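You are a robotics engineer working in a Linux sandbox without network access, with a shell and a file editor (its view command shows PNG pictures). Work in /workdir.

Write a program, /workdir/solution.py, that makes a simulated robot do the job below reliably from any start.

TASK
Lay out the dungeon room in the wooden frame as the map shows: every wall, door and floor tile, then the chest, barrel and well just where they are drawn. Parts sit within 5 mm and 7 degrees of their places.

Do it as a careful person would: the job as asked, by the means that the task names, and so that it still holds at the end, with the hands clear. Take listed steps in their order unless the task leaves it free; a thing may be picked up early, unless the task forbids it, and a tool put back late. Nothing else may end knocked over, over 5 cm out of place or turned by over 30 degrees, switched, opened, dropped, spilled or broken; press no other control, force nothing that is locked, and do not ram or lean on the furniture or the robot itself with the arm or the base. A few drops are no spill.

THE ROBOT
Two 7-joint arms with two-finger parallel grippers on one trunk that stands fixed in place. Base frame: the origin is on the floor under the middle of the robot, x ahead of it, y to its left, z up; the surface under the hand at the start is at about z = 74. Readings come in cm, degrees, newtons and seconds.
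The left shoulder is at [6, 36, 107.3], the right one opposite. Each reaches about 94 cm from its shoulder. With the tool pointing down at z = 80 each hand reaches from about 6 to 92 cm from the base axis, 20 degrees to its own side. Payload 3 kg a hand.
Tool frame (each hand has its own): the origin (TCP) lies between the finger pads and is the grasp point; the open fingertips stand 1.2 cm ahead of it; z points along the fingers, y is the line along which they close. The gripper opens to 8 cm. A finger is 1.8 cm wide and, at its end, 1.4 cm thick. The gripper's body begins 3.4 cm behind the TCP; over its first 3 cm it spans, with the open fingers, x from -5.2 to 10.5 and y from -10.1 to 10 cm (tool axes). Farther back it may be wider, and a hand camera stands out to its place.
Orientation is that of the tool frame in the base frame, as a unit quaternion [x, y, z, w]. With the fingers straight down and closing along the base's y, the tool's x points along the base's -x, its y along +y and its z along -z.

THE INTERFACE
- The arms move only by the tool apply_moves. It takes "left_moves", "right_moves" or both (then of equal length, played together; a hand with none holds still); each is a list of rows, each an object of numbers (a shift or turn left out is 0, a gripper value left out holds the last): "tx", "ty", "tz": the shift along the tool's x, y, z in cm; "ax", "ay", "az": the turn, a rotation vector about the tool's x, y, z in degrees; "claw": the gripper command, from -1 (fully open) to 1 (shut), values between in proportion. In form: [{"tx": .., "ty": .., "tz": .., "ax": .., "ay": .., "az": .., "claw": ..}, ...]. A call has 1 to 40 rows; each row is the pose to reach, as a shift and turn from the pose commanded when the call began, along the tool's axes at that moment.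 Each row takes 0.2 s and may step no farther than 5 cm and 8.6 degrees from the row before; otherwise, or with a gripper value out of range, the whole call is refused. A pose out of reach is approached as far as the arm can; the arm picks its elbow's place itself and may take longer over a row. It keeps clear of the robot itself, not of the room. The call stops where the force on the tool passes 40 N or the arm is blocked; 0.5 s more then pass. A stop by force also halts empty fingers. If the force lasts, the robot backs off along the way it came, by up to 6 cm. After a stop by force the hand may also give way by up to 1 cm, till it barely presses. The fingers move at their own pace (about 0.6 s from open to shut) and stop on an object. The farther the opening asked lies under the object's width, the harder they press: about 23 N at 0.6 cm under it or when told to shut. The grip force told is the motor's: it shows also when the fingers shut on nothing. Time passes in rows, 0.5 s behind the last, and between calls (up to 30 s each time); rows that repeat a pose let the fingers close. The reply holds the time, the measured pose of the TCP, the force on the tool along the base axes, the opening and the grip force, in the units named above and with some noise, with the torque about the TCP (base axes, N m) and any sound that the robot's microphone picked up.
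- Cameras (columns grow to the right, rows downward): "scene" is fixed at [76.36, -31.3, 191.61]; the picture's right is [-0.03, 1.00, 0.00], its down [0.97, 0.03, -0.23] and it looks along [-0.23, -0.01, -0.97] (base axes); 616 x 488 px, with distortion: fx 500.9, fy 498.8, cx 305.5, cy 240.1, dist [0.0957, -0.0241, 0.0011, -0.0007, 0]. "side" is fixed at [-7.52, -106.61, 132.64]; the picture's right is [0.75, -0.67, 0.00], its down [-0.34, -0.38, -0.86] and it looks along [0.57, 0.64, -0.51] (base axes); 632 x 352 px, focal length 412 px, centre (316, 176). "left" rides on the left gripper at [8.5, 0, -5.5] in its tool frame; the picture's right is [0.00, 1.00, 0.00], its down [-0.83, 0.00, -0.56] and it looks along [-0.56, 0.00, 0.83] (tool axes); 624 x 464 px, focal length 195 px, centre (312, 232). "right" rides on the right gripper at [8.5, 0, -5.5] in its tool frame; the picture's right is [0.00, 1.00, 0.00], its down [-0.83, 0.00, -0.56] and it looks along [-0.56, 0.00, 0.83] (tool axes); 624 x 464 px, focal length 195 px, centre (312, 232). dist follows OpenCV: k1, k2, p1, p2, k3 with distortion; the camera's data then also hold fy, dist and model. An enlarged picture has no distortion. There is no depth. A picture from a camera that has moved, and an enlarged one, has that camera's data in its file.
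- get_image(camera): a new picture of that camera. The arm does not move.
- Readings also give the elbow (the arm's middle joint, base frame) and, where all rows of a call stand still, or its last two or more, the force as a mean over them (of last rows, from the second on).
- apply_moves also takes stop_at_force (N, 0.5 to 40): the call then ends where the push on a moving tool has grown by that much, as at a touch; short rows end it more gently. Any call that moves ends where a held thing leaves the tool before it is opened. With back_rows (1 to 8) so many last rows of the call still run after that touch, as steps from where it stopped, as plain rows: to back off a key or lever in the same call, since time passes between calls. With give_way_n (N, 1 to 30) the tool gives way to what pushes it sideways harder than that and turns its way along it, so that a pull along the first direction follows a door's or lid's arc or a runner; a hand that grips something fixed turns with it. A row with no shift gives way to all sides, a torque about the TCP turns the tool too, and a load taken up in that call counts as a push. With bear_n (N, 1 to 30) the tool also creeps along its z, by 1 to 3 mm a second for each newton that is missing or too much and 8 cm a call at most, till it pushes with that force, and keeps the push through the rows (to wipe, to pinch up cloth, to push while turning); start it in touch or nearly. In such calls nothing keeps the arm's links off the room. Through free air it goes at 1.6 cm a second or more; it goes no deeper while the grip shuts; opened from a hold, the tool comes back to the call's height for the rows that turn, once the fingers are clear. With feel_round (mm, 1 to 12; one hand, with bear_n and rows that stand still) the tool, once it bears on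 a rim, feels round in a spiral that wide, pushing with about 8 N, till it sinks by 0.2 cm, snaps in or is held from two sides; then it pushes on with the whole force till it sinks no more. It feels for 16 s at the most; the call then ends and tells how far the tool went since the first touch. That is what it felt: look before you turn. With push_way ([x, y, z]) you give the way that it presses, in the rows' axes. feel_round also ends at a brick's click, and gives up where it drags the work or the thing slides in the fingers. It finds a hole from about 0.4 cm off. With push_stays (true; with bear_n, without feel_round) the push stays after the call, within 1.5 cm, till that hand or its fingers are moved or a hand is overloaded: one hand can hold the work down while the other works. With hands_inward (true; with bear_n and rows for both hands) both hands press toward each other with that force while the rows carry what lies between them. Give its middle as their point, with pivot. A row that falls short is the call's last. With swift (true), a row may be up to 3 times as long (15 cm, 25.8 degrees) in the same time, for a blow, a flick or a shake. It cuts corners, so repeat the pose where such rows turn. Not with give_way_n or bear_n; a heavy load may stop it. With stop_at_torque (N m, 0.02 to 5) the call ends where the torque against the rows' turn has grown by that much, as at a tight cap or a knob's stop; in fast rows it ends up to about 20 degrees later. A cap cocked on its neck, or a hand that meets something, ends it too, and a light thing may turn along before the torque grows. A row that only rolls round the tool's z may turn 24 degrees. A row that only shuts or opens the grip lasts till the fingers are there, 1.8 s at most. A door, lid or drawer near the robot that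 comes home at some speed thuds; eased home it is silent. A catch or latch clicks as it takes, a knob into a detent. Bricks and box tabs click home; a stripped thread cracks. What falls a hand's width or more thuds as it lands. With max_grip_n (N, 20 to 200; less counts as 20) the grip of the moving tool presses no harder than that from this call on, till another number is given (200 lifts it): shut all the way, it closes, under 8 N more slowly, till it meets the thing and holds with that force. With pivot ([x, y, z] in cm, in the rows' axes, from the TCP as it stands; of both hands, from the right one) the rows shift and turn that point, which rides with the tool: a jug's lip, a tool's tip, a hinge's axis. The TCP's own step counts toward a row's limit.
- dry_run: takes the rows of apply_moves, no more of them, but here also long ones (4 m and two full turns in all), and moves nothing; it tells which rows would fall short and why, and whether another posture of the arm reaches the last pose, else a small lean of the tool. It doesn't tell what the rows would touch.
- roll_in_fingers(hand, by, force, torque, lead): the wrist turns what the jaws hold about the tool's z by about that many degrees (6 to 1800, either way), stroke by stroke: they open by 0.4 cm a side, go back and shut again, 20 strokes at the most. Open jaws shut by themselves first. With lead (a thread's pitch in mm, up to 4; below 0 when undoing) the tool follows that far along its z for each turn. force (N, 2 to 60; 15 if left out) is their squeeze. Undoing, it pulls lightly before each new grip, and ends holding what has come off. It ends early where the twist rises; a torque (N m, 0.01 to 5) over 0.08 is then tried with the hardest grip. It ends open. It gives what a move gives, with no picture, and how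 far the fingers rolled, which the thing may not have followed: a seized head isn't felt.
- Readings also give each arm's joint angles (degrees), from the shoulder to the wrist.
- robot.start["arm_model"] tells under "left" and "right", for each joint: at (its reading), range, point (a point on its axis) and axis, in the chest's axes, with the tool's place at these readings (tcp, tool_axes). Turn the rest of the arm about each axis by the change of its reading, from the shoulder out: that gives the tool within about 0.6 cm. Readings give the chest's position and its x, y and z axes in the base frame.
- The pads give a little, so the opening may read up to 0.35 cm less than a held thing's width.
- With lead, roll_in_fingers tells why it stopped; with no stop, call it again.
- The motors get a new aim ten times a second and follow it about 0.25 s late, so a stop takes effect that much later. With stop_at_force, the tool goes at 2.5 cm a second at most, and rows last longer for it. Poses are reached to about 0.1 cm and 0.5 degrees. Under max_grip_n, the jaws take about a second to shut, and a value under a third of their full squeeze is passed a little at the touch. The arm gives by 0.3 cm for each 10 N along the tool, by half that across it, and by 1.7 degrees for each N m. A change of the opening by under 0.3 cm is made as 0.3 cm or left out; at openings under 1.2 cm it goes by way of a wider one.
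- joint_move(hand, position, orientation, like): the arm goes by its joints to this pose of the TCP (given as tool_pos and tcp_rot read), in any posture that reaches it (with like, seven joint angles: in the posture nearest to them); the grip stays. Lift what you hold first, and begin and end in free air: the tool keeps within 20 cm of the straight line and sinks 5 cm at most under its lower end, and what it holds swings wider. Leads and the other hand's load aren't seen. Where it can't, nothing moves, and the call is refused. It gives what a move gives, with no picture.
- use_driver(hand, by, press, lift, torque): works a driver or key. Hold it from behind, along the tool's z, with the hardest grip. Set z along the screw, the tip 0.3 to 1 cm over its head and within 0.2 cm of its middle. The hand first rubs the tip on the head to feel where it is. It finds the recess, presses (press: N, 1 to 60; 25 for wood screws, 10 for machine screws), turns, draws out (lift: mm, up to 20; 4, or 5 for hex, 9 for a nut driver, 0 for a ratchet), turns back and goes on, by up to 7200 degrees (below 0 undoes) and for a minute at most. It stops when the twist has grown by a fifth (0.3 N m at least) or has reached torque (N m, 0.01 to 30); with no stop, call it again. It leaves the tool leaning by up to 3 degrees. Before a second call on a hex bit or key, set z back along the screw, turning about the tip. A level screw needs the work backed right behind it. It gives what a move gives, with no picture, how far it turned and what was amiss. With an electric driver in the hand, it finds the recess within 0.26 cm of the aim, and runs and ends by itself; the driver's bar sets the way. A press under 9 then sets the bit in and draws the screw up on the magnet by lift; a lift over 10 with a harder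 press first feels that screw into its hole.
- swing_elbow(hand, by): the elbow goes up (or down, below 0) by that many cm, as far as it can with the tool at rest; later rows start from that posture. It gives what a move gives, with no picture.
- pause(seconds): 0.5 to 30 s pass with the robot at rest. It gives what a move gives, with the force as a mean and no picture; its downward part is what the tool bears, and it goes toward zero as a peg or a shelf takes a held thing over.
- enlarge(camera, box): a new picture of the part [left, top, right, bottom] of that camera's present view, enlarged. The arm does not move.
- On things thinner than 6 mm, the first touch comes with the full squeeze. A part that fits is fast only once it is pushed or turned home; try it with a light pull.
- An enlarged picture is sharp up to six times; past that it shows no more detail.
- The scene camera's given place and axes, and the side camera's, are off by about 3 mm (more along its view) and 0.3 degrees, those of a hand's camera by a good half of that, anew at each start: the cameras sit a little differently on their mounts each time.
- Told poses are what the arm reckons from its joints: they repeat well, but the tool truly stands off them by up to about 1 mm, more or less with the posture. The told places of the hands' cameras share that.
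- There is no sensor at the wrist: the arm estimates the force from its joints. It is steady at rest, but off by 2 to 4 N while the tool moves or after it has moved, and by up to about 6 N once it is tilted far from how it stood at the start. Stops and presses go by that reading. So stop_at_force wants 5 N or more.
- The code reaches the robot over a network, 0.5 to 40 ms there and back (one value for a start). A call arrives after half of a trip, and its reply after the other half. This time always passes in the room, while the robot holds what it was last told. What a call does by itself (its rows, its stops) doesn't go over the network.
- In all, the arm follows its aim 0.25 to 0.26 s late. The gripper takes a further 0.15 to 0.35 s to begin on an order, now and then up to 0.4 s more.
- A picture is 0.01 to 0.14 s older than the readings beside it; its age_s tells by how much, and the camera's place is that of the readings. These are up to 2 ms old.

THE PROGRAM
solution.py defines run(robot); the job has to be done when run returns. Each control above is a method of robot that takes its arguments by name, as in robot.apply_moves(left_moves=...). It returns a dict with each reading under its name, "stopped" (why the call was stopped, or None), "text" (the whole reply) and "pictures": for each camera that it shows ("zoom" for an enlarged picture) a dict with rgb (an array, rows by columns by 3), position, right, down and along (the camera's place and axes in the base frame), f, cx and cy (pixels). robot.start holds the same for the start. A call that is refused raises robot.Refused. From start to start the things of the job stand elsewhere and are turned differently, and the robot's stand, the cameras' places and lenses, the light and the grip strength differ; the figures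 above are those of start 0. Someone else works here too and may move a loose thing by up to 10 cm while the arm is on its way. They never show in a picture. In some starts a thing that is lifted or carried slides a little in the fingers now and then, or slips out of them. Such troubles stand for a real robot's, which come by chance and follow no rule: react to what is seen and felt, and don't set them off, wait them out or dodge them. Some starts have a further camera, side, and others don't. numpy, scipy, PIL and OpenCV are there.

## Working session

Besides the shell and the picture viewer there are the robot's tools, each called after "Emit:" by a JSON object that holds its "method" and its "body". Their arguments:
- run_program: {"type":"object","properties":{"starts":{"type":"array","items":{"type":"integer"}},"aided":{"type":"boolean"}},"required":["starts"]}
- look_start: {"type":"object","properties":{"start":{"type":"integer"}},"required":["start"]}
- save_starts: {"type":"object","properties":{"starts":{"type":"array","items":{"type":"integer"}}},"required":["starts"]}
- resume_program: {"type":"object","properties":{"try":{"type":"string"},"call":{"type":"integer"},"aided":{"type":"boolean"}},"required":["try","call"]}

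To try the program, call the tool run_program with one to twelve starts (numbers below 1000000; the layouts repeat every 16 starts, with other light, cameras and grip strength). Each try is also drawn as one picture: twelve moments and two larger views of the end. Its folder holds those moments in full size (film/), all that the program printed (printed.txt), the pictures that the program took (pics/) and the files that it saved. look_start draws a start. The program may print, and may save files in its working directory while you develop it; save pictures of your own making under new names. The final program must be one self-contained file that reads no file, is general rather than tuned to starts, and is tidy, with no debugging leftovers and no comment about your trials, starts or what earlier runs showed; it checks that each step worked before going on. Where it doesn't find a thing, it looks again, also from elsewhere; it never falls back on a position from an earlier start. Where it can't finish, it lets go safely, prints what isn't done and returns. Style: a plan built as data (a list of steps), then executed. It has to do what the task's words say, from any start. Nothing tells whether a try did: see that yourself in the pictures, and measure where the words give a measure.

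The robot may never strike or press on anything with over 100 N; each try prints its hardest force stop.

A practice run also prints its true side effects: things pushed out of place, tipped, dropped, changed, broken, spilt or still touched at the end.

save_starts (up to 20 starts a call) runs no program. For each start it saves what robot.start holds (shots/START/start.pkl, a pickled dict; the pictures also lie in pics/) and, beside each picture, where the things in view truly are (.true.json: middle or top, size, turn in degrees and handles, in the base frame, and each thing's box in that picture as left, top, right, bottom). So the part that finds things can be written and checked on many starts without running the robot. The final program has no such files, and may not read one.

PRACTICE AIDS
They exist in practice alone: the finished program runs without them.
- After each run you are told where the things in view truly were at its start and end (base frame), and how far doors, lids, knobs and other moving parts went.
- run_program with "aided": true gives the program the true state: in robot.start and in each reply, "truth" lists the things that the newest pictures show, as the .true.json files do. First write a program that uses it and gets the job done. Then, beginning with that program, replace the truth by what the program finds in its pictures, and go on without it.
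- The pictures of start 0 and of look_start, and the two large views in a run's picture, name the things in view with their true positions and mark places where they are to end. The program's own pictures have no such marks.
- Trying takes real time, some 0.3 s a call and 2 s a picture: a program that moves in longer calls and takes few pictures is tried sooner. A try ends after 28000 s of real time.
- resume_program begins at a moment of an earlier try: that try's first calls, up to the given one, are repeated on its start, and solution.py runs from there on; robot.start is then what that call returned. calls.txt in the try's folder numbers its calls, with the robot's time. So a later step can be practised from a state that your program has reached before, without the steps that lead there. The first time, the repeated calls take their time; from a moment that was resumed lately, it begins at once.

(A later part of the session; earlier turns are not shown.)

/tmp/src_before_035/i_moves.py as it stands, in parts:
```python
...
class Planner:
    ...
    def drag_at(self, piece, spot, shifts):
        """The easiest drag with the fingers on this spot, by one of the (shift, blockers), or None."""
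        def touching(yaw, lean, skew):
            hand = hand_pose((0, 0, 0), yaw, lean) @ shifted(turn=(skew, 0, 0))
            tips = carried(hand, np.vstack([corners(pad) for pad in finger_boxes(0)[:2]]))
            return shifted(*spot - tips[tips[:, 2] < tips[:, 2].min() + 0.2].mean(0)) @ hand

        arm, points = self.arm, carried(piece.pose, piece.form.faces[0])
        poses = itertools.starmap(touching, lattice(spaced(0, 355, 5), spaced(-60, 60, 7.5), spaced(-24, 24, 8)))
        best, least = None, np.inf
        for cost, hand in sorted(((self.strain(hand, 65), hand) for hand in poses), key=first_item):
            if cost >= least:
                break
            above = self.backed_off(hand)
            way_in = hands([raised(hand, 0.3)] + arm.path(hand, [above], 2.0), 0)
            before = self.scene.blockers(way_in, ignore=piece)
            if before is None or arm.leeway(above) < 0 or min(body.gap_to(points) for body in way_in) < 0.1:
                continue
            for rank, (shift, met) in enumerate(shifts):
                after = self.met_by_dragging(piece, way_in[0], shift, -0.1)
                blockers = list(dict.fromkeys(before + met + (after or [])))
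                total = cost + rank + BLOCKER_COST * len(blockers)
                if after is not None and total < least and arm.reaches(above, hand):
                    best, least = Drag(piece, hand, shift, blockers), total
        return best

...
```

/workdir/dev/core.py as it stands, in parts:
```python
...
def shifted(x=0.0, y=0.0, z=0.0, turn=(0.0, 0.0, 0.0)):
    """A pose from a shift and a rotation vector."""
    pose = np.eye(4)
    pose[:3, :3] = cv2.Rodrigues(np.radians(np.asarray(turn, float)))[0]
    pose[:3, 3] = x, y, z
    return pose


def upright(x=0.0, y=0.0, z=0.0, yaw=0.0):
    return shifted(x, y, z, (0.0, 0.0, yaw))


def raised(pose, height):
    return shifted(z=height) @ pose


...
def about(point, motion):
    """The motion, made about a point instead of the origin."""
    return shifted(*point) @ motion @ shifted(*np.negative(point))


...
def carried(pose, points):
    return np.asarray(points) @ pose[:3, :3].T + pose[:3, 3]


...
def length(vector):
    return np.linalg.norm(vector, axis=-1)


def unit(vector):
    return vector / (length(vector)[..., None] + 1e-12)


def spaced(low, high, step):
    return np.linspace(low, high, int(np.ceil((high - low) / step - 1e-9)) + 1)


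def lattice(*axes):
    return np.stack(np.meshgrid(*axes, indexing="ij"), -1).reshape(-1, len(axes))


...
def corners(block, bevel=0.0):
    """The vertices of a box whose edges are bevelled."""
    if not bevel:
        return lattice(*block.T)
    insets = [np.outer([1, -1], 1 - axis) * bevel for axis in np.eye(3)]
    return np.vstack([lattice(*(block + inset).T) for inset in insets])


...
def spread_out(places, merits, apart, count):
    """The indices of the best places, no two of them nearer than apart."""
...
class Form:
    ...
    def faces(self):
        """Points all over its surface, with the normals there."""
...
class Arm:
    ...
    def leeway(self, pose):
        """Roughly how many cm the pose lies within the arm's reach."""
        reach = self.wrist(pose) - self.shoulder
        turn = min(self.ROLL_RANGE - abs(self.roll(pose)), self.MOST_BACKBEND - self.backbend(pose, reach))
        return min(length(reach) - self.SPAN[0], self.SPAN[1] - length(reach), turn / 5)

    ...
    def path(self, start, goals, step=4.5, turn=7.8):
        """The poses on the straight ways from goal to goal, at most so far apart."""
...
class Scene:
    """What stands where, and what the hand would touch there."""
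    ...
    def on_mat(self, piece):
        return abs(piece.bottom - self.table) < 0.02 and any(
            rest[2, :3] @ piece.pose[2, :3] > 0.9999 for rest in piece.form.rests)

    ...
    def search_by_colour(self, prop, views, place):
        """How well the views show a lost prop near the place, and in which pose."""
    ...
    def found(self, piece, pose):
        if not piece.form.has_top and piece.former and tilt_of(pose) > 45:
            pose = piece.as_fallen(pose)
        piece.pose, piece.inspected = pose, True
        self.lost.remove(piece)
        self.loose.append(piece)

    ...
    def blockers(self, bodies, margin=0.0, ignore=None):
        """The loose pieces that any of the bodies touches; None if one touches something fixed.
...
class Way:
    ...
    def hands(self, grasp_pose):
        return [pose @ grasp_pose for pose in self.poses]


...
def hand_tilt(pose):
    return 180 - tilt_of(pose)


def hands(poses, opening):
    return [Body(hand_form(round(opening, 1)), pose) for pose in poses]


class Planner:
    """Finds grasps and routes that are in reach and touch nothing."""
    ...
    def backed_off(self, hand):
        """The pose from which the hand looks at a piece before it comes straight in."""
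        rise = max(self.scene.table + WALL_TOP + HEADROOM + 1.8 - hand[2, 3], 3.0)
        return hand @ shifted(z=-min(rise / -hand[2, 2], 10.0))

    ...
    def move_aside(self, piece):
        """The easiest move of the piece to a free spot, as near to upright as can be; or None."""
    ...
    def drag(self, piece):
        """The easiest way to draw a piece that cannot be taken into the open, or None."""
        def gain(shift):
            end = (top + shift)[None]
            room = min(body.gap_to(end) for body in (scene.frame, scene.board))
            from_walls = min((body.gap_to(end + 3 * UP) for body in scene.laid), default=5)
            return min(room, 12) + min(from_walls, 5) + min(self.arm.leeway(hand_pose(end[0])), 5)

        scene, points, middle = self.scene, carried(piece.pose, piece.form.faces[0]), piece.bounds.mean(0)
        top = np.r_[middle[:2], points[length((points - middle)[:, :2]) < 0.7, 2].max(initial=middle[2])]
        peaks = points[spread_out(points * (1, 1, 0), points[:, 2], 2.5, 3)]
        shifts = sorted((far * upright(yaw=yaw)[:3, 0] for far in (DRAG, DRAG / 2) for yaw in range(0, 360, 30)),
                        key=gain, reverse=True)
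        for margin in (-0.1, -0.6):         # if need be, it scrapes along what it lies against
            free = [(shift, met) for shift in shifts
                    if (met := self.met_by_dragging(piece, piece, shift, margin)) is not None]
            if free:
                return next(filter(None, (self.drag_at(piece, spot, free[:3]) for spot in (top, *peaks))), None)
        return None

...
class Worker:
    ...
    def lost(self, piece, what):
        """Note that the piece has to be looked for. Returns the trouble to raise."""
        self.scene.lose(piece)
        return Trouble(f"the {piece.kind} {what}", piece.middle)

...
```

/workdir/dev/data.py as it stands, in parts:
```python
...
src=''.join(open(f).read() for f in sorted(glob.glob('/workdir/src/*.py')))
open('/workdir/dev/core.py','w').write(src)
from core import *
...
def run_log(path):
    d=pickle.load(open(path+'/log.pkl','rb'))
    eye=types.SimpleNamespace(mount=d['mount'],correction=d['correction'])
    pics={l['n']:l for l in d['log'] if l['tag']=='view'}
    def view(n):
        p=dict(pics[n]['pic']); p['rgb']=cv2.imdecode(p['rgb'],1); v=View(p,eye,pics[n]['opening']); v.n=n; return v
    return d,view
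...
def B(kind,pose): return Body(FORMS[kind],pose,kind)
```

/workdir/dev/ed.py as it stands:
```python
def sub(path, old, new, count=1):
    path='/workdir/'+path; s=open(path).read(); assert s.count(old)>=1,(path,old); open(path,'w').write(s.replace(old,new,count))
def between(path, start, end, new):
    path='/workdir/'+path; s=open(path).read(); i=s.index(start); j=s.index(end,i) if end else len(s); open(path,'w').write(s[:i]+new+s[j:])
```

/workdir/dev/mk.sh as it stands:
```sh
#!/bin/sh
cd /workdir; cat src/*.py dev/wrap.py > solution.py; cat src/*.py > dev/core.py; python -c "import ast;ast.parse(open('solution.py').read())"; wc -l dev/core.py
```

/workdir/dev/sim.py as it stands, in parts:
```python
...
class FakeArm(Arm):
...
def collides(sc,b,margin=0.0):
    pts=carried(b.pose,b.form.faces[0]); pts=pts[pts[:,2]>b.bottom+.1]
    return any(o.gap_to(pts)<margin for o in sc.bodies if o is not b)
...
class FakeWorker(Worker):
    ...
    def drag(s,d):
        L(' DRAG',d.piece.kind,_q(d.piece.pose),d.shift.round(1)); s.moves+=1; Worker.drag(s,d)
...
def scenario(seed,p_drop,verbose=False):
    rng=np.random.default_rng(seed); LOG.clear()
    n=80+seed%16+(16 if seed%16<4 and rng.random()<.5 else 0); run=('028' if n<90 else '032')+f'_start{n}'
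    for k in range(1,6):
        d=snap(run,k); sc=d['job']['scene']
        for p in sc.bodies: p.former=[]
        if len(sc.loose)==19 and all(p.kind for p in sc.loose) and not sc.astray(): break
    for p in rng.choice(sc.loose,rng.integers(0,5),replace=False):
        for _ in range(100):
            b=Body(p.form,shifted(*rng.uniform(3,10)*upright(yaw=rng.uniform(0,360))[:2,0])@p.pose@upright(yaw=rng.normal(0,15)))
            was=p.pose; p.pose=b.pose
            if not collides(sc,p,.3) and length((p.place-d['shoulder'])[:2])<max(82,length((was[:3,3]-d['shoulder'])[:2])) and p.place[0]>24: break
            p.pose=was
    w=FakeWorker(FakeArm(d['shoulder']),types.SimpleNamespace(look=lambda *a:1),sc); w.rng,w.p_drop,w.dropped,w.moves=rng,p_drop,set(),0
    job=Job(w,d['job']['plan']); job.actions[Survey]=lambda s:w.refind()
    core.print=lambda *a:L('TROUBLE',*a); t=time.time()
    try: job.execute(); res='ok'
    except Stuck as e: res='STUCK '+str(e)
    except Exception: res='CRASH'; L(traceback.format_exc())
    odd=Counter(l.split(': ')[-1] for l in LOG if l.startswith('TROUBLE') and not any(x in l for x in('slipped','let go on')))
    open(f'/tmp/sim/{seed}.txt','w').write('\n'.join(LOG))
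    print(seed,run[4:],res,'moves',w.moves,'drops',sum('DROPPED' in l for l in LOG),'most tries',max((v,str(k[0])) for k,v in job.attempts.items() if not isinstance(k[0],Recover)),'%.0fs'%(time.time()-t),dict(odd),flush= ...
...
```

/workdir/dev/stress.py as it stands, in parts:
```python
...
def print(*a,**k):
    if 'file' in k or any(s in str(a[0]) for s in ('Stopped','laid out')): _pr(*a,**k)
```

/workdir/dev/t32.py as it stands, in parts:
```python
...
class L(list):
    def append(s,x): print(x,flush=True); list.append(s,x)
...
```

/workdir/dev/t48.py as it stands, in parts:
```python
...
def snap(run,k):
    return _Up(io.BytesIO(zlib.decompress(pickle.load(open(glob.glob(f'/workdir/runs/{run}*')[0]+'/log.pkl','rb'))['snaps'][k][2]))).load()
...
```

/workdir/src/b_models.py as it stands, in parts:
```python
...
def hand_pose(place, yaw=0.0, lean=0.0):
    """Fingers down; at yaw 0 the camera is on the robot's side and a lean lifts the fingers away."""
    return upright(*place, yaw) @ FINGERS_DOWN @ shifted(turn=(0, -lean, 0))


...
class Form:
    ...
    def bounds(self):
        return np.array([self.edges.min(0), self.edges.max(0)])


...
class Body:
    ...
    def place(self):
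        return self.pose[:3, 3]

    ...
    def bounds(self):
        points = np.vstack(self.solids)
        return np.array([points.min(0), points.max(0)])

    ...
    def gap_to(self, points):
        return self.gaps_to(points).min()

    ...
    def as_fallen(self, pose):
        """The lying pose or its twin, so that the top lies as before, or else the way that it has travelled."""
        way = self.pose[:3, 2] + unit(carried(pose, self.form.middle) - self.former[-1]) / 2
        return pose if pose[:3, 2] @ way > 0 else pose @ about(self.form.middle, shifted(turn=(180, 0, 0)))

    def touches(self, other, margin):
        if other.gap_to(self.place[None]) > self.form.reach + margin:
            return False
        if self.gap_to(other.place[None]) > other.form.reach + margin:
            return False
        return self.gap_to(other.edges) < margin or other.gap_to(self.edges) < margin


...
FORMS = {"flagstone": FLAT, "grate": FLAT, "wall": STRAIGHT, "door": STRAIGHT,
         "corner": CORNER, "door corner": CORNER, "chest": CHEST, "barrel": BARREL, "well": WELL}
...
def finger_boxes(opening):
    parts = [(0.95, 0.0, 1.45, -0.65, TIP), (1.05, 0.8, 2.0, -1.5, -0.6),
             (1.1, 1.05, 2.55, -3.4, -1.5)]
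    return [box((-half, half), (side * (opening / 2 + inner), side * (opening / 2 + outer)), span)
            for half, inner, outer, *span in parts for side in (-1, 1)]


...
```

```bash
cd /workdir/dev; python - <<'E'
s=open('sim.py').read()
s=s.replace("    for p in rng.choice(sc.loose,rng.integers(0,5),replace=False):","""    if seed>=1000:
        for _ in range(60):
            a,b=rng.choice(sc.loose,2,replace=False); wa,wb=a.pose,b.pose
            if (a.place[1]<-37)!=(b.place[1]<-37) and rng.random()<.5: continue
            a.pose,b.pose=(upright(*w[:3,3]+np.r_[rng.normal(0,.5,2),0],rng.uniform(0,360)) for w in (wb,wa))
            if collides(sc,a,1) or collides(sc,b,1): a.pose,b.pose=wa,wb
    for p in rng.choice(sc.loose,rng.integers(0,5),replace=False):""")
open('sim.py','w').write(s)
E
cat > t62.py <<'E'
from t48 import *
R={}
for n in range(80,96):
    run=('028' if n<90 else '032')+f'_start{n}'
    for k in range(1,6):
        d=snap(run,k); sc=d['job']['scene']
        if len(sc.loose)==19 and all(p.kind for p in sc.loose): break
    for p in sc.loose: R.setdefault(p.kind,[]).append((round(length((p.place-d['shoulder'])[:2]),1),tuple(p.place[:2].round())))
for k,v in R.items(): print(k,len(v),[(float(r),tuple(map(int,p))) for r,p in sorted(v)[-5:]],'min',float(min(v)[0]))
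E
python t62.py; (timeout 500 python sim.py "range(1000,1100,2)" 0.05 > /tmp/a.txt 2>&1 & timeout 500 python sim.py "range(1001,1100,2)" 0.05 >/tmp/b.txt 2>&1; wait); cat /tmp/a.txt /tmp/b.txt | cut -c1-260
```

```text
corner 48 [(80.9, (79, 0)), (83.4, (75, -83)), (86.3, (83, -74)), (87.7, (88, -66)), (89.4, (81, 13))] min 26.2
wall 96 [(83.8, (81, 2)), (83.9, (81, -74)), (84.3, (82, 0)), (87.3, (89, -8)), (89.3, (87, 2))] min 31.5
door corner 16 [(64.8, (53, -81)), (67.9, (69, -62)), (70.1, (66, -72)), (83.9, (82, -72)), (86.0, (84, -72))] min 32.8
flagstone 48 [(77.0, (77, -5)), (77.2, (78, -63)), (77.6, (79, -9)), (78.5, (71, 9)), (81.3, (75, -80))] min 25.1
grate 16 [(58.7, (48, -77)), (58.8, (62, -54)), (60.9, (62, -61)), (66.1, (62, -72)), (68.0, (69, -61))] min 28.4
door 32 [(77.7, (64, -87)), (79.9, (77, 2)), (80.2, (75, 5)), (86.2, (85, -71)), (87.3, (86, 0))] min 30.3
well 16 [(74.7, (67, -78)), (77.4, (78, -65)), (77.9, (78, -67)), (80.4, (76, -76)), (86.8, (88, -64))] min 44.9
chest 16 [(67.0, (60, 3)), (72.7, (63, 10)), (76.9, (73, 1)), (77.3, (61, 18)), (78.1, (78, -7))] min 37.9
barrel 16 [(65.6, (47, -87)), (66.7, (69, -59)), (70.0, (71, -62)), (80.4, (83, -60)), (86.5, (88, -63))] min 33.2
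1000 start88 ok moves 25 drops 1 most tries (3, 'picking up what fell') 30s {'the chest was dragged, as it could not be taken where it lay': 1, 'the barrel was dragged, as it could not be taken where it lay': 1}
1002 start90 ok moves 20 drops 0 most tries (2, 'the flagstone at (-2.5, -2.5)') 13s {}
1004 start92 ok moves 21 drops 1 most tries (2, 'the flagstone at (-2.5, -2.5)') 10s {}
1006 start94 ok moves 20 drops 0 most tries (2, 'the door at (-7.6, 2.5)') 11s {}
1008 start96 ok moves 20 drops 0 most tries (2, 'the chest at (2.6, 2.6)') 7s {}
1010 start98 ok moves 21 drops 0 most tries (2, 'the well at (-2.6, -2.6)') 15s {}
1012 start84 ok moves 21 drops 1 most tries (2, 'the wall at (-2.5, 7.6)') 8s {}
1014 start86 ok moves 22 drops 0 most tries (2, 'the well at (-2.6, -2.6)') 27s {'the flagstone was dragged, as it could not be taken where it lay': 1}
1016 start88 ok moves 20 drops 0 most tries (2, 'the corner at (-7.6, 7.6)') 11s {}
1018 start90 ok moves 25 drops 2 most tries (3, 'the wall at (-7.6, -2.5)') 13s {}
1020 start92 ok moves 20 drops 0 most tries (2, 'the wall at (-7.6, -2.5)') 10s {}
1022 start94 ok moves 20 drops 0 most tries (2, 'the well at (-2.6, -2.6)') 7s {}
1024 start96 ok moves 19 drops 0 most tries (1, 'the well at (-2.6, -2.6)') 11s {}
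1026 start98 ok moves 24 drops 2 most tries (4, 'the barrel at (-2.6, 2.6)') 28s {}
1028 start84 ok moves 25 drops 3 most tries (2, 'the wall at (-2.5, -7.6)') 18s {}
1030 start86 ok moves 23 drops 0 most tries (2, 'the well at (-2.6, -2.6)') 27s {'the flagstone was dragged, as it could not be taken where it lay': 1}
1032 start88 ok moves 21 drops 1 most tries (2, 'the wall at (2.5, 7.6)') 10s {}
1034 start90 ok moves 21 drops 0 most tries (2, 'the corner at (-7.6, 7.6)') 9s {}
1036 start92 ok moves 23 drops 2 most tries (2, 'the wall at (-7.6, -2.5)') 11s {}
1038 start94 ok moves 21 drops 1 most tries (2, 'the wall at (-2.5, -7.6)') 8s {}
1040 start80 ok moves 20 drops 0 most tries (2, 'the chest at (2.6, 2.6)') 10s {}
1042 start98 ok moves 21 drops 1 most tries (2, 'the corner at (-7.6, -7.6)') 18s {}
1044 start84 ok moves 22 drops 1 most tries (2, 'the well at (-2.6, -2.6)') 12s {}
1046 start86 STUCK wall (90.2,-6.7,74.1 y-80 t0) cannot be taken where it lies frame [ 61. -37.  75.] board [ 85. -29.  87.] moves 16 drops 2 most tries (3, 'the flagstone at (-2.5, -2.5)') 67s {}
1048 start88 ok moves 23 drops 1 most tries (2, 'the wall at (2.5, 7.6)') 18s {}
1050 start90 ok moves 22 drops 1 most tries (2, 'the wall at (-7.6, -2.5)') 12s {}
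1052 start92 ok moves 19 drops 0 most tries (1, 'the well at (-2.6, -2.6)') 6s {}
1054 start94 ok moves 23 drops 1 most tries (2, 'the wall at (-7.6, -2.5)') 30s {}
1056 start80 ok moves 24 drops 2 most tries (2, 'the flagstone at (2.5, 2.5)') 13s {}
1001 start89 ok moves 19 drops 0 most tries (1, 'the well at (-2.6, -2.6)') 11s {}
1003 start91 ok moves 20 drops 0 most tries (2, 'the well at (-2.6, -2.6)') 11s {}
1005 start93 ok moves 25 drops 2 most tries (2, 'the flagstone at (-2.5, -2.5)') 29s {}
1007 start95 ok moves 23 drops 0 most tries (3, 'the flagstone at (-2.5, -2.5)') 58s {'the flagstone was dragged, as it could not be taken where it lay': 1}
1009 start97 ok moves 20 drops 0 most tries (2, 'the barrel at (-2.6, 2.6)') 12s {}
1011 start99 ok moves 19 drops 0 most tries (1, 'the well at (-2.6, -2.6)') 7s {}
1013 start85 ok moves 21 drops 1 most tries (2, 'the grate at (2.5, -2.5)') 7s {}
1015 start87 ok moves 22 drops 1 most tries (2, 'the wall at (7.6, -2.5)') 11s {}
1017 start89 ok moves 23 drops 2 most tries (3, 'the flagstone at (2.5, 2.5)') 9s {}
1019 start91 ok moves 20 drops 0 most tries (2, 'the barrel at (-2.6, 2.6)') 17s {}
1021 start93 ok moves 20 drops 0 most tries (2, 'the well at (-2.6, -2.6)') 8s {}
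1023 start95 ok moves 22 drops 1 most tries (3, 'the wall at (-7.6, -2.5)') 12s {}
1025 start81 ok moves 21 drops 0 most tries (2, 'the flagstone at (-2.5, -2.5)') 12s {}
1027 start99 ok moves 21 drops 1 most tries (2, 'the wall at (-7.6, -2.5)') 17s {}
1029 start85 ok moves 23 drops 2 most tries (2, 'the wall at (-7.6, -2.5)') 9s {}
1031 start87 ok moves 22 drops 1 most tries (2, 'the flagstone at (-2.5, -2.5)') 26s {}
1033 start89 ok moves 19 drops 0 most tries (1, 'the well at (-2.6, -2.6)') 10s {}
1035 start91 ok moves 22 drops 1 most tries (2, 'the wall at (-2.5, -7.6)') 22s {}
1037 start93 ok moves 21 drops 0 most tries (2, 'the wall at (-7.6, -2.5)') 10s {}
1039 start95 ok moves 21 drops 0 most tries (2, 'the door corner at (7.6, 7.6)') 61s {'the door corner was dragged, as it could not be taken where it lay': 1}
1041 start81 ok moves 19 drops 0 most tries (1, 'the well at (-2.6, -2.6)') 8s {}
1043 start99 ok moves 25 drops 4 most tries (3, 'picking up what fell') 12s {}
1045 start85 ok moves 27 drops 5 most tries (3, 'the door at (2.5, -7.6)') 19s {}
1047 start87 ok moves 20 drops 0 most tries (2, 'the wall at (-7.6, -2.5)') 9s {}
1049 start89 ok moves 19 drops 0 most tries (1, 'the well at (-2.6, -2.6)') 11s {}
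1051 start91 ok moves 20 drops 0 most tries (2, 'the well at (-2.6, -2.6)') 16s {}
1053 start93 ok moves 24 drops 2 most tries (2, 'the wall at (-7.6, -2.5)') 12s {}
1055 start95 ok moves 20 drops 0 most tries (2, 'the wall at (-7.6, -2.5)') 9s {}
1057 start97 ok moves 23 drops 2 most tries (2, 'the well at (-2.6, -2.6)') 11s {}
1059 start99 ok moves 25 drops 2 most tries (3, 'the chest at (2.6, 2.6)') 9s {}
```

```bash
cd /workdir/dev; tail -5 /tmp/sim/1046.txt; cat > t63.py <<'E'
from sim import *
d=snap('028_start86',3); sc=d['job']['scene']; print(sc.board.pose.round(2), sc.board.bounds.round(1))
arm=FakeArm(d['shoulder']); 
import itertools
def test(kind,x,y,yaw):
    p=Body(FORMS[kind],upright(x,y,sc.table,yaw),kind); sc.loose=[p]; sc.laid=[]
    pl=Planner(sc,arm)
    if pl.move_aside(p): return 'M'
    return 'D' if pl.drag(p) else '.'
for kind in sys.argv[1].split(','):
  for x,y in ((90.2,-6.7),(88,-8),(88.4,-62.6),(88.5,-66),(81,13),(87,2)):
    print(kind,x,y,''.join(test(kind,x,y,yaw) for yaw in (range(0,360,45) if kind in('wall','corner') else (0,30,60) )),flush=True)
E
(timeout 560 python t63.py wall,flagstone > /tmp/a.txt 2>&1 & timeout 560 python t63.py corner,chest,well,barrel >/tmp/b.txt 2>&1; wait); cat /tmp/a.txt; tail -n +7 /tmp/b.txt
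```

```text
 MOVE door (69.6,-57.9,74.1 y143 t0) hand [ -0.  -0. -37.] -> (63.7,-44.6,75.0 y-180 t0) [ 0. -0.  0.] 
 MOVE wall (46.9,-82.9,74.1 y129 t0) hand [ -0.  -0. -51.] -> (58.6,-44.6,75.0 y-180 t0) [ 0. -0.  0.] 
 MOVE wall (33.9,11.5,74.1 y0 t0) hand [ 0. -0.  0.] -> (63.6,-29.5,75.0 y0 t0) [ 0. -0.  0.] 
 MOVE wall (83.3,-62.6,74.1 y114 t0) hand [ 3. -7. 24.] -> (65.4,-73.1,74.1 y120 t0) [ 4. -6. 30.] ASIDE
 MOVE wall (65.4,-73.1,74.1 y120 t0) hand [  0.   0. 120.] -> (58.6,-29.5,75.0 y0 t0) [ 0. -0.  0.] Traceback (most recent call last):
  File "/workdir/dev/t63.py", line 1, in <module>
    from sim import *
  File "/workdir/dev/sim.py", line 5, in <module>
    cv2.setNumThreads(1)
    ^^^
NameError: name 'cv2' is not defined
corner 88 -8 MMMMMMMD
corner 88.4 -62.6 MMMDMMMM
corner 88.5 -66 MMMMMMMM
corner 81 13 MMMMMMMM
corner 87 2 MMMMMMMM
chest 90.2 -6.7 ...
chest 88 -8 DDD
chest 88.4 -62.6 DDD
chest 88.5 -66 DDD
chest 81 13 MMM
chest 87 2 MMD
well 90.2 -6.7 ...
well 88 -8 DDD
well 88.4 -62.6 DDD
well 88.5 -66 DDD
well 81 13 DDD
well 87 2 MMM
barrel 90.2 -6.7 ...
```

```bash
cd /workdir; cat > /tmp/e.py <<'E'
import sys; sys.path.insert(0,'dev')
from ed import sub
sub('src/i_moves.py','''        scene, points, middle = self.scene, carried(piece.pose, piece.form.faces[0]), piece.bounds.mean(0)
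        top = np.r_[middle[:2], points[length((points - middle)[:, :2]) < 0.7, 2].max(initial=middle[2])]
        peaks = points[spread_out(points * (1, 1, 0), points[:, 2], 2.5, 3)]
''','''        def top_over(point):
            return np.r_[point[:2], points[length((points - point)[:, :2]) < 0.7, 2].max(initial=point[2])]

        scene, points, middle = self.scene, carried(piece.pose, piece.form.faces[0]), piece.bounds.mean(0)
        top, inward = top_over(middle), unit((self.arm.shoulder - middle) * (1, 1, 0))
        spots = [top, *points[spread_out(points * (1, 1, 0), points[:, 2], 2.5, 3)],
                 top_over(middle + 0.3 * np.ptp(points @ inward) * inward)]
''')
sub('src/i_moves.py','''for spot in (top, *peaks))), None)''','''for spot in spots)), None)''')
sub('src/i_moves.py','''points[length((points - point)[:, :2]) < 0.7, 2].max(initial=point[2])]''','''points[length((points - point)[:, :2]) < 0.7, 2].max(initial=piece.bottom)]''')
sub('dev/data.py',"open('/workdir/dev/core.py','w').write(src)","if open('/workdir/dev/core.py').read()!=src: open('/workdir/dev/core.py','w').write(src)")
E
python /tmp/e.py; dev/mk.sh; cd dev; sed -i 's/for x,y in ((90.2,-6.7),(88,-8),(88.4,-62.6),(88.5,-66),(81,13),(87,2)):/for x,y in eval(sys.argv[2]):/' t63.py
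(timeout 560 python t63.py wall,flagstone "[(90.2,-6.7)]" > /tmp/a.txt 2>&1 & timeout 560 python t63.py chest,well,barrel,corner "[(90.2,-6.7)]" >/tmp/b.txt 2>&1; wait); cat /tmp/a.txt; tail -n +6 /tmp/b.txt
```

```text
2731 dev/core.py
[[  0.02   0.5   -0.86  85.44]
 [ -1.     0.01  -0.02 -28.54]
 [  0.     0.86   0.5   87.48]
 [  0.     0.     0.     1.  ]] [[ 77.  -57.2  73.8]
 [ 98.1 -13.5 101.2]]
wall 90.2 -6.7 MMMMD..M
flagstone 90.2 -6.7 DD.
chest 90.2 -6.7 ...
well 90.2 -6.7 ...
barrel 90.2 -6.7 ...
corner 90.2 -6.7 DMMM.MMM
```

```bash
cd /workdir/dev; cat > t64.py <<'E'
from sim import *
d=snap('028_start86',3); sc=d['job']['scene']
arm=FakeArm(d['shoulder']); print(d['shoulder'])
def drag_at(self,piece,spot,shifts):
    def touching(yaw, lean, skew):
        hand = hand_pose((0, 0, 0), yaw, lean) @ shifted(turn=(skew, 0, 0))
        tips = carried(hand, np.vstack([corners(pad) for pad in finger_boxes(0)[:2]]))
        return shifted(*spot - tips[tips[:, 2] < tips[:, 2].min() + 0.2].mean(0)) @ hand
    points = carried(piece.pose, piece.form.faces[0]); C=Counter(); best=-9
    for a in lattice(spaced(0, 355, 5), spaced(-60, 60, 7.5), spaced(-24, 24, 8)):
        hand=touching(*a)
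        if hand_tilt(hand)>65 or arm.leeway(hand)<-1.5: continue
        lw=arm.leeway(hand); key='ok' if lw>=0 else 'near'
        above = self.backed_off(hand)
        way_in = hands([raised(hand, 0.3)] + arm.path(hand, [above], 2.0), 0)
        if any(b.touches(sc.board,.5) for b in way_in): C[key,'board']+=1
        elif self.scene.blockers(way_in, ignore=piece) is None: C[key,'table']+=1
        elif min(body.gap_to(points) for body in way_in) < 0.1: C[key,'self']+=1
        else: C[key,'free']+=1; best=max(best,lw)
    print(spot.round(1),dict(C),round(best,2),[s.round(1) for s,_ in shifts])
Planner.drag_at=drag_at
for kind,yaw in (('wall',270),('barrel',0)):
    p=Body(FORMS[kind],upright(90.2,-6.7,sc.table,yaw),kind); sc.loose=[p]; sc.laid=[]
    Planner(sc,arm).drag(p)
E
python t64.py
```

```text
[  6.   -35.99 107.29]
[90.2 -6.7 75. ] {('near', 'board'): 632, ('ok', 'board'): 239} -9 [array([-6.9,  4. ,  0. ]), array([-8.,  0.,  0.]), array([-4. ,  6.9,  0. ])]
[92.  -6.8 80. ] {('near', 'board'): 557, ('ok', 'board'): 197} -9 [array([-6.9,  4. ,  0. ]), array([-8.,  0.,  0.]), array([-4. ,  6.9,  0. ])]
[91.8 -4.2 79.8] {('near', 'board'): 493, ('near', 'free'): 26} -0.96 [array([-6.9,  4. ,  0. ]), array([-8.,  0.,  0.]), array([-4. ,  6.9,  0. ])]
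[92.5 -9.2 79.8] {('near', 'board'): 488, ('ok', 'board'): 313} -9 [array([-6.9,  4. ,  0. ]), array([-8.,  0.,  0.]), array([-4. ,  6.9,  0. ])]
[88.4 -7.3 75. ] {('near', 'board'): 544, ('ok', 'board'): 945, ('near', 'free'): 6, ('near', 'table'): 10} -1.14 [array([-6.9,  4. ,  0. ]), array([-8.,  0.,  0.]), array([-4. ,  6.9,  0. ])]
[90.2 -6.7 76.8] {('near', 'board'): 511, ('ok', 'board'): 516, ('near', 'free'): 1, ('near', 'table'): 1} -1.25 [array([-6.9,  4. ,  0. ]), array([-8.,  0.,  0.]), array([-4. ,  6.9,  0. ])]
[90.  -6.3 76.8] {('near', 'board'): 512, ('ok', 'board'): 543, ('near', 'free'): 3, ('near', 'table'): 3} -1.13 [array([-6.9,  4. ,  0. ]), array([-8.,  0.,  0.]), array([-4. ,  6.9,  0. ])]
[89.6 -6.9 76.8] {('near', 'board'): 485, ('ok', 'board'): 718, ('near', 'free'): 4, ('near', 'table'): 4} -1.28 [array([-6.9,  4. ,  0. ]), array([-8.,  0.,  0.]), array([-4. ,  6.9,  0. ])]
```

```bash
cd /workdir; sed -i 's/spaced(-60, 60, 7.5), spaced(-24, 24, 8)))/spaced(-60, 60, 7.5), spaced(-48, 48, 8)))/' src/i_moves.py; dev/mk.sh; cd dev
(timeout 560 python t63.py wall "[(90.2,-6.7),(89,-62)]" > /tmp/a.txt 2>&1 & timeout 560 python t63.py corner,flagstone,barrel "[(90.2,-6.7)]" >/tmp/b.txt 2>&1; wait); tail -n +5 /tmp/a.txt; tail -n +7 /tmp/b.txt
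```

```text
2731 dev/core.py
 [ 98.1 -13.5 101.2]]
wall 90.2 -6.7 MMMMDDDM
wall 89 -62 DMMMMMDD
flagstone 90.2 -6.7 DDD
barrel 90.2 -6.7 DDD
```

```bash
cd /workdir; awk 'length>115{print FILENAME": "FNR}' src/*.py; python - <<'E'
import ast,re,collections
s=open('dev/core.py').read(); t=ast.parse(s)
names=collections.Counter(re.findall(r'[A-Za-z_]\w*',s))
for n in ast.walk(t):
    if isinstance(n,(ast.FunctionDef,ast.ClassDef)) and names[n.name]<2 and not n.name.startswith('__'): print('unused',n.name)
    if isinstance(n,ast.Name) and isinstance(n.ctx,ast.Store) and names[n.id]<2: print('unused',n.id)
    if isinstance(n,ast.alias) and names[n.asname or n.name]<2: print('unused',n.name)
for f in ast.walk(t):
    if isinstance(f,ast.FunctionDef):
        st={n.id for n in ast.walk(f) if isinstance(n,ast.Name) and isinstance(n.ctx,ast.Store)}|{a.arg for a in f.args.args}
        ld={n.id for n in ast.walk(f) if isinstance(n,ast.Name) and isinstance(n.ctx,ast.Load)}
        if st-ld-{'_','self'}: print(f.name,st-ld-{'_','self'})
E
cat src/e_frame.py
```

```text
find_board {'red'}
recognise {'mask'}

# ---------------------------------------------------------------------------- frame and map

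def find_frame(view):
    """The frame's rough pose from its ring of pale wood, or None."""
    red, green, blue = view.logs
    wood = (red - blue > 0.35) & (red - green > 0.03) & (red > np.log(45)) & (view.clear > 0)
    top = TABLE_ABOUT + FRAME_FLOOR + RIM
    for blob in blobs(cv2.morphologyEx(wood.astype(np.uint8), cv2.MORPH_OPEN, disc(1)), 300)[:6]:
        points = view.on_level(np.argwhere(blob)[:, ::-1].astype(float), top)
        middle, sides, yaw = cv2.minAreaRect(points[:, :2].astype(np.float32))
        if np.abs(np.subtract(sides, 2 * FRAME_OUTER)).max() < 1.8:
            return upright(*middle, top - RIM, wrapped(yaw, 90))
    return None


def frame_lines():
    """The frame's edges and grid lines as (points, direction across, slope of the brightness)."""
    along = np.linspace(-1, 1, 40)
    lines = []
    for side in range(4):
        turn = upright(yaw=90 * side)
        marks = [(FRAME_OUTER, 11.0, RIM, -1), (FRAME_INNER, 9.8, RIM, 1)]
        marks += [(index * CELL, 9.3, 0.0, 0) for index in (-1, 0, 1) if side < 2]
        for offset, half, z, slope in marks:
            lines.append((carried(turn, lattice([offset], along * half, [z])), turn[:3, 0], slope))
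    return lines


def match_line(view, points, direction, slope, reach):
    """Where an edge (slope +1, -1) or a bright line (slope 0) lies, near the points."""
    pixels = view.project(points)
    normal = unit((pixels[-1] - pixels[0])[::-1] * (-1, 1))
    span = (view.project(points + reach * direction) - pixels) @ normal
    normals = np.tile(normal * np.sign(np.median(span)), (len(points), 1))
    steps, values = view.across(view.rgb[..., 0].copy(), pixels, normals, np.abs(span).max() + 5)
    seen = np.isfinite(values).all(1) & (sample(view.clear, pixels) > 0.99)
    seen &= view.depth(points) > 5
    values = np.nan_to_num(values)
    strength = (gaussian_filter1d(values, 2.0, axis=1, order=1) * slope if slope
                else -gaussian_filter1d(values, 2.5, axis=1, order=2) * 3)
    near = np.abs(steps) <= np.maximum(np.abs(span), 2)[:, None]
    best = np.where(near, strength, -np.inf).argmax(1)
    before, peak, after = (strength[np.arange(len(best)), best + k] for k in (-1, 0, 1))
    offset = steps[best] + np.clip((before - after) / (before - 2 * peak + after - 1e-6), -2, 2) / 4
    seen &= peak > 1.0
    return seen, pixels + offset[:, None] * normals, normals


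def calibrate(views, frame):
    """Fit the frame's pose and the camera's correction to the views. Also gives the misfit."""
    def unpack(values):
        correction = shifted(*values[4:7], values[7:])
        for view in views:
            view.pose = view.told @ correction
        return frame @ upright(*values[:4]), correction

    def misfit(values):
        pose, _ = unpack(values)
        offsets = [((view.project(carried(pose, points)) - pixels) * normals).sum(1)
                   for view, points, pixels, normals in matches]
        return np.concatenate(offsets + [values[4:7] / 0.2, values[7:] / 0.2])

    values = np.zeros(10)
    for reach in (0.8, 0.4, 0.2, 0.12):
        pose, _ = unpack(values)
        matches = []
        for view, (points, direction, slope) in itertools.product(views, frame_lines()):
            seen, pixels, normals = match_line(view, carried(pose, points),
                                               pose[:3, :3] @ direction, slope, reach)
            matches.append((view, points[seen], pixels[seen], normals[seen]))
        values = least_squares(misfit, values, loss="cauchy", f_scale=0.4 + 2 * reach).x
    return *unpack(values), np.median(np.abs(misfit(values)))


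PLAN_CORNERS = np.array([(-1, 1, 0), (1, 1, 0), (1, -1, 0), (-1, -1, 0)]) * PLAN_SIDE / 2


def find_board(view):
    """The map's pose from the dark outline of its plan, or None. Its x is right and its y up."""
    red, _, blue = view.logs
    paper = cv2.dilate(blue, disc(view.focal / 30))
    ink = (blue < paper - 0.6) & (paper > np.log(80)) & (view.solid > 0.5) & (view.clear > 0)
    for blob in blobs(ink, 400)[:8]:
        hull = cv2.convexHull(np.argwhere(blob)[:, ::-1].astype(np.float32))
        quad = cv2.approxPolyDP(hull, 0.02 * cv2.arcLength(hull, True), True)[:, 0]
        if len(quad) != 4 or not 0.1 < blob.sum() / cv2.contourArea(hull) < 0.4:
            continue
        quad = sharpened_quad(quad, blob)
        quad = np.roll(quad, -np.argmax([view.rays(quad[k] / 2 + quad[(k + 1) % 4] / 2)[2]
                                         for k in range(4)]), axis=0)
        _, turn, shift = cv2.solvePnP(PLAN_CORNERS, (quad - view.centre) / view.focal, np.eye(3),
                                      None, flags=cv2.SOLVEPNP_IPPE_SQUARE)
        board = view.pose @ shifted(*shift.ravel(), np.degrees(turn.ravel()))
        foot = carried(board, (0.0, MAP_FOOT, 0.0))
        error = length(view.project(carried(board, PLAN_CORNERS)) - quad).max()
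        if error < 3 and abs(foot[2] - TABLE_ABOUT) < 3 and 30 < tilt_of(board) < 95:
            return board
    return None


def sharpened_quad(quad, blob):
    """The corners of a blob, clockwise in the picture, from lines fitted to its four sides."""
    outline = max(cv2.findContours(blob.astype(np.uint8), cv2.RETR_EXTERNAL,
                                   cv2.CHAIN_APPROX_NONE)[0], key=len)[:, 0].astype(np.float32)
    quad = quad[np.argsort(np.arctan2(*(quad - quad.mean(0)).T[::-1]))]
    lines = []
    for start, end in zip(quad, np.roll(quad, -1, axis=0)):
        normal = unit((end - start)[::-1] * (1, -1))
        near = outline[np.abs((outline - start) @ normal) < 5]
        dx, dy, x, y = cv2.fitLine(near, cv2.DIST_L1, 0, 0.01, 0.01).ravel()
        lines.append((dy, -dx, dx * y - dy * x))
    meets = np.cross(np.roll(lines, 1, axis=0), lines).astype(float)
    return meets[:, :2] / meets[:, 2:]


@dataclass
class Drawing:
    """What the map shows, in the frame's axes: x away from the robot and y to its left."""
    doors: set = field(default_factory=set)     # (row, column) of the cells with a door
    grates: set = field(default_factory=set)
    props: dict = field(default_factory=dict)   # kind: (x, y, yaw)


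def read_map(view, board):
    """The Drawing on the map, or None if part of it is hidden or makes no sense."""
    side = 60 * CELLS
    steps = ((np.arange(side) + 0.5) / side - 0.5) * PLAN_SIDE
    rows, columns = np.meshgrid(steps, steps, indexing="ij")
    pixels = view.project(carried(board, np.stack([-columns, rows, 0 * rows], -1)))
    if sample(view.clear, pixels).mean() < 0.995:
        return None
    rgb = sample(view.rgb, pixels) + 6
    rgb /= np.median(rgb, axis=(0, 1))
    red, green, blue = np.log(rgb).transpose(2, 0, 1)
    inner = np.maximum(abs(rows), abs(columns)) < 0.44 * PLAN_SIDE
    warm = red - blue > 0.4
    marks = {"chest": inner & warm & (red - green > 0.85),
             "barrel": inner & warm & (red - green < 0.7),
             "well": inner & (blue - red > 0.55)}
    dark = inner & (rgb.max(2) < 0.5) & ~warm

    def opened(mask):
        return cv2.morphologyEx(mask.astype(np.uint8), cv2.MORPH_OPEN, disc(3))

    def cell(blob):
        return tuple((np.argwhere(blob).mean(0) * CELLS // side).astype(int).tolist())

    drawing = Drawing()
    drawing.doors = {cell(blob) for blob in blobs(opened(warm & ~inner), 120)}
    drawing.grates = {cell(blob) for blob in blobs(dark, 600)}
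    for kind, mask in marks.items():
        found = blobs(opened(mask), 150)
        if len(found) != 1:
            return None
        points = (np.argwhere(found[0]) + 0.5 - side / 2) / side * CELLS * CELL
        _, (along, across), yaw = cv2.minAreaRect(np.float32(points))
        drawing.props[kind] = (*points.mean(0), yaw + 90 * (along < across) if FORMS[kind].period else 0.0)
    return drawing
```

```bash
cd /workdir; sed -i 's/    red, _, blue = view.logs\n    paper/XX/' src/e_frame.py; python - <<'E'
import sys; sys.path.insert(0,'dev')
from ed import sub
sub('src/e_frame.py','''    red, _, blue = view.logs
    paper''','''    *_, blue = view.logs
    paper''')
E
grep -n "mask" src/f_sight.py; cat > dev/t65.py <<'E'
from data import *
d,view=run_log('/workdir/runs/036_start127')
for n in (64,77):
    l=[l for l in d['log'] if l['tag']=='revise' and l['views'][0]==n][0]
    sc=Scene(d['frame'],d['board']); sc.laid=[B(*x) for x in l['laid']]; sc.loose=[B(*x) for x in l['loose']]; sc.lost=[B(*x) for x in l['lost']]
    views=[view(n) for n in l['views']]; p=sc.lost[0]; p.former=[np.array([88.4,-62.6,74.1])]
    o,pose=sc.search_by_colour(p,views,l['place']); print(p.pose[:3,2].round(2),o,pose[:3,3].round(1),end=' -> '); sc.found(p,pose); print(p.place.round(1),p.pose[:3,2].round(2),p.bottom-sc.table,sc.on_mat(p))
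E
python dev/t65.py
```

```text
41:    """Move the piece till its outline fits the views, which are given as (view, usable mask).
116:    for (view, known), mask in zip(views, taken):
118:        area += np.minimum(view.evidence[inside], 1 - mask[inside]).sum() / view.scale(piece.place) ** 2
155:            for (view, _), mask in zip(views, taken):
156:                mask |= cv2.dilate(view.cover(best.solids), disc(1))
[0. 0. 1.] 0.8884817039597934 [ 85.5 -64.4  75.2] -> [ 87.8 -62.9  75.3] [-0.85 -0.53 -0.  ] 0.06528929378477244 False
[0.86 0.51 0.  ] 0.886173052787827 [ 87.7 -63.1  75.2] -> [ 85.3 -64.3  75.2] [ 0.9   0.44 -0.  ] 6.528922824600158e-08 True
```

```bash
cd /workdir; python - <<'E'
import sys; sys.path.insert(0,'dev')
from ed import sub
sub('src/b_models.py','''        way = self.pose[:3, 2] + unit(carried(pose, self.form.middle) - self.former[-1]) / 2
        return pose if pose[:3, 2] @ way > 0 else pose @ about(self.form.middle, shifted(turn=(180, 0, 0)))
''','''        centre = self.form.bounds.mean(0)
        way = self.pose[:3, 2] + unit(carried(pose, centre) - self.former[-1]) / 2
        return pose if pose[:3, 2] @ way > 0 else pose @ about(centre, shifted(turn=(180, 0, 0)))
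''')
E
python dev/t65.py; dev/mk.sh; cp -r src /tmp/src_before_037
```

```text
[0. 0. 1.] 0.8884817039597934 [ 85.5 -64.4  75.2] -> [ 87.9 -62.9  75.2] [-0.85 -0.53 -0.  ] -1.4210854715202004e-14 True
[0.86 0.51 0.  ] 0.886173052787827 [ 87.7 -63.1  75.2] -> [ 85.3 -64.4  75.2] [ 0.9   0.44 -0.  ] -1.4210854715202004e-14 True
2732 dev/core.py
```

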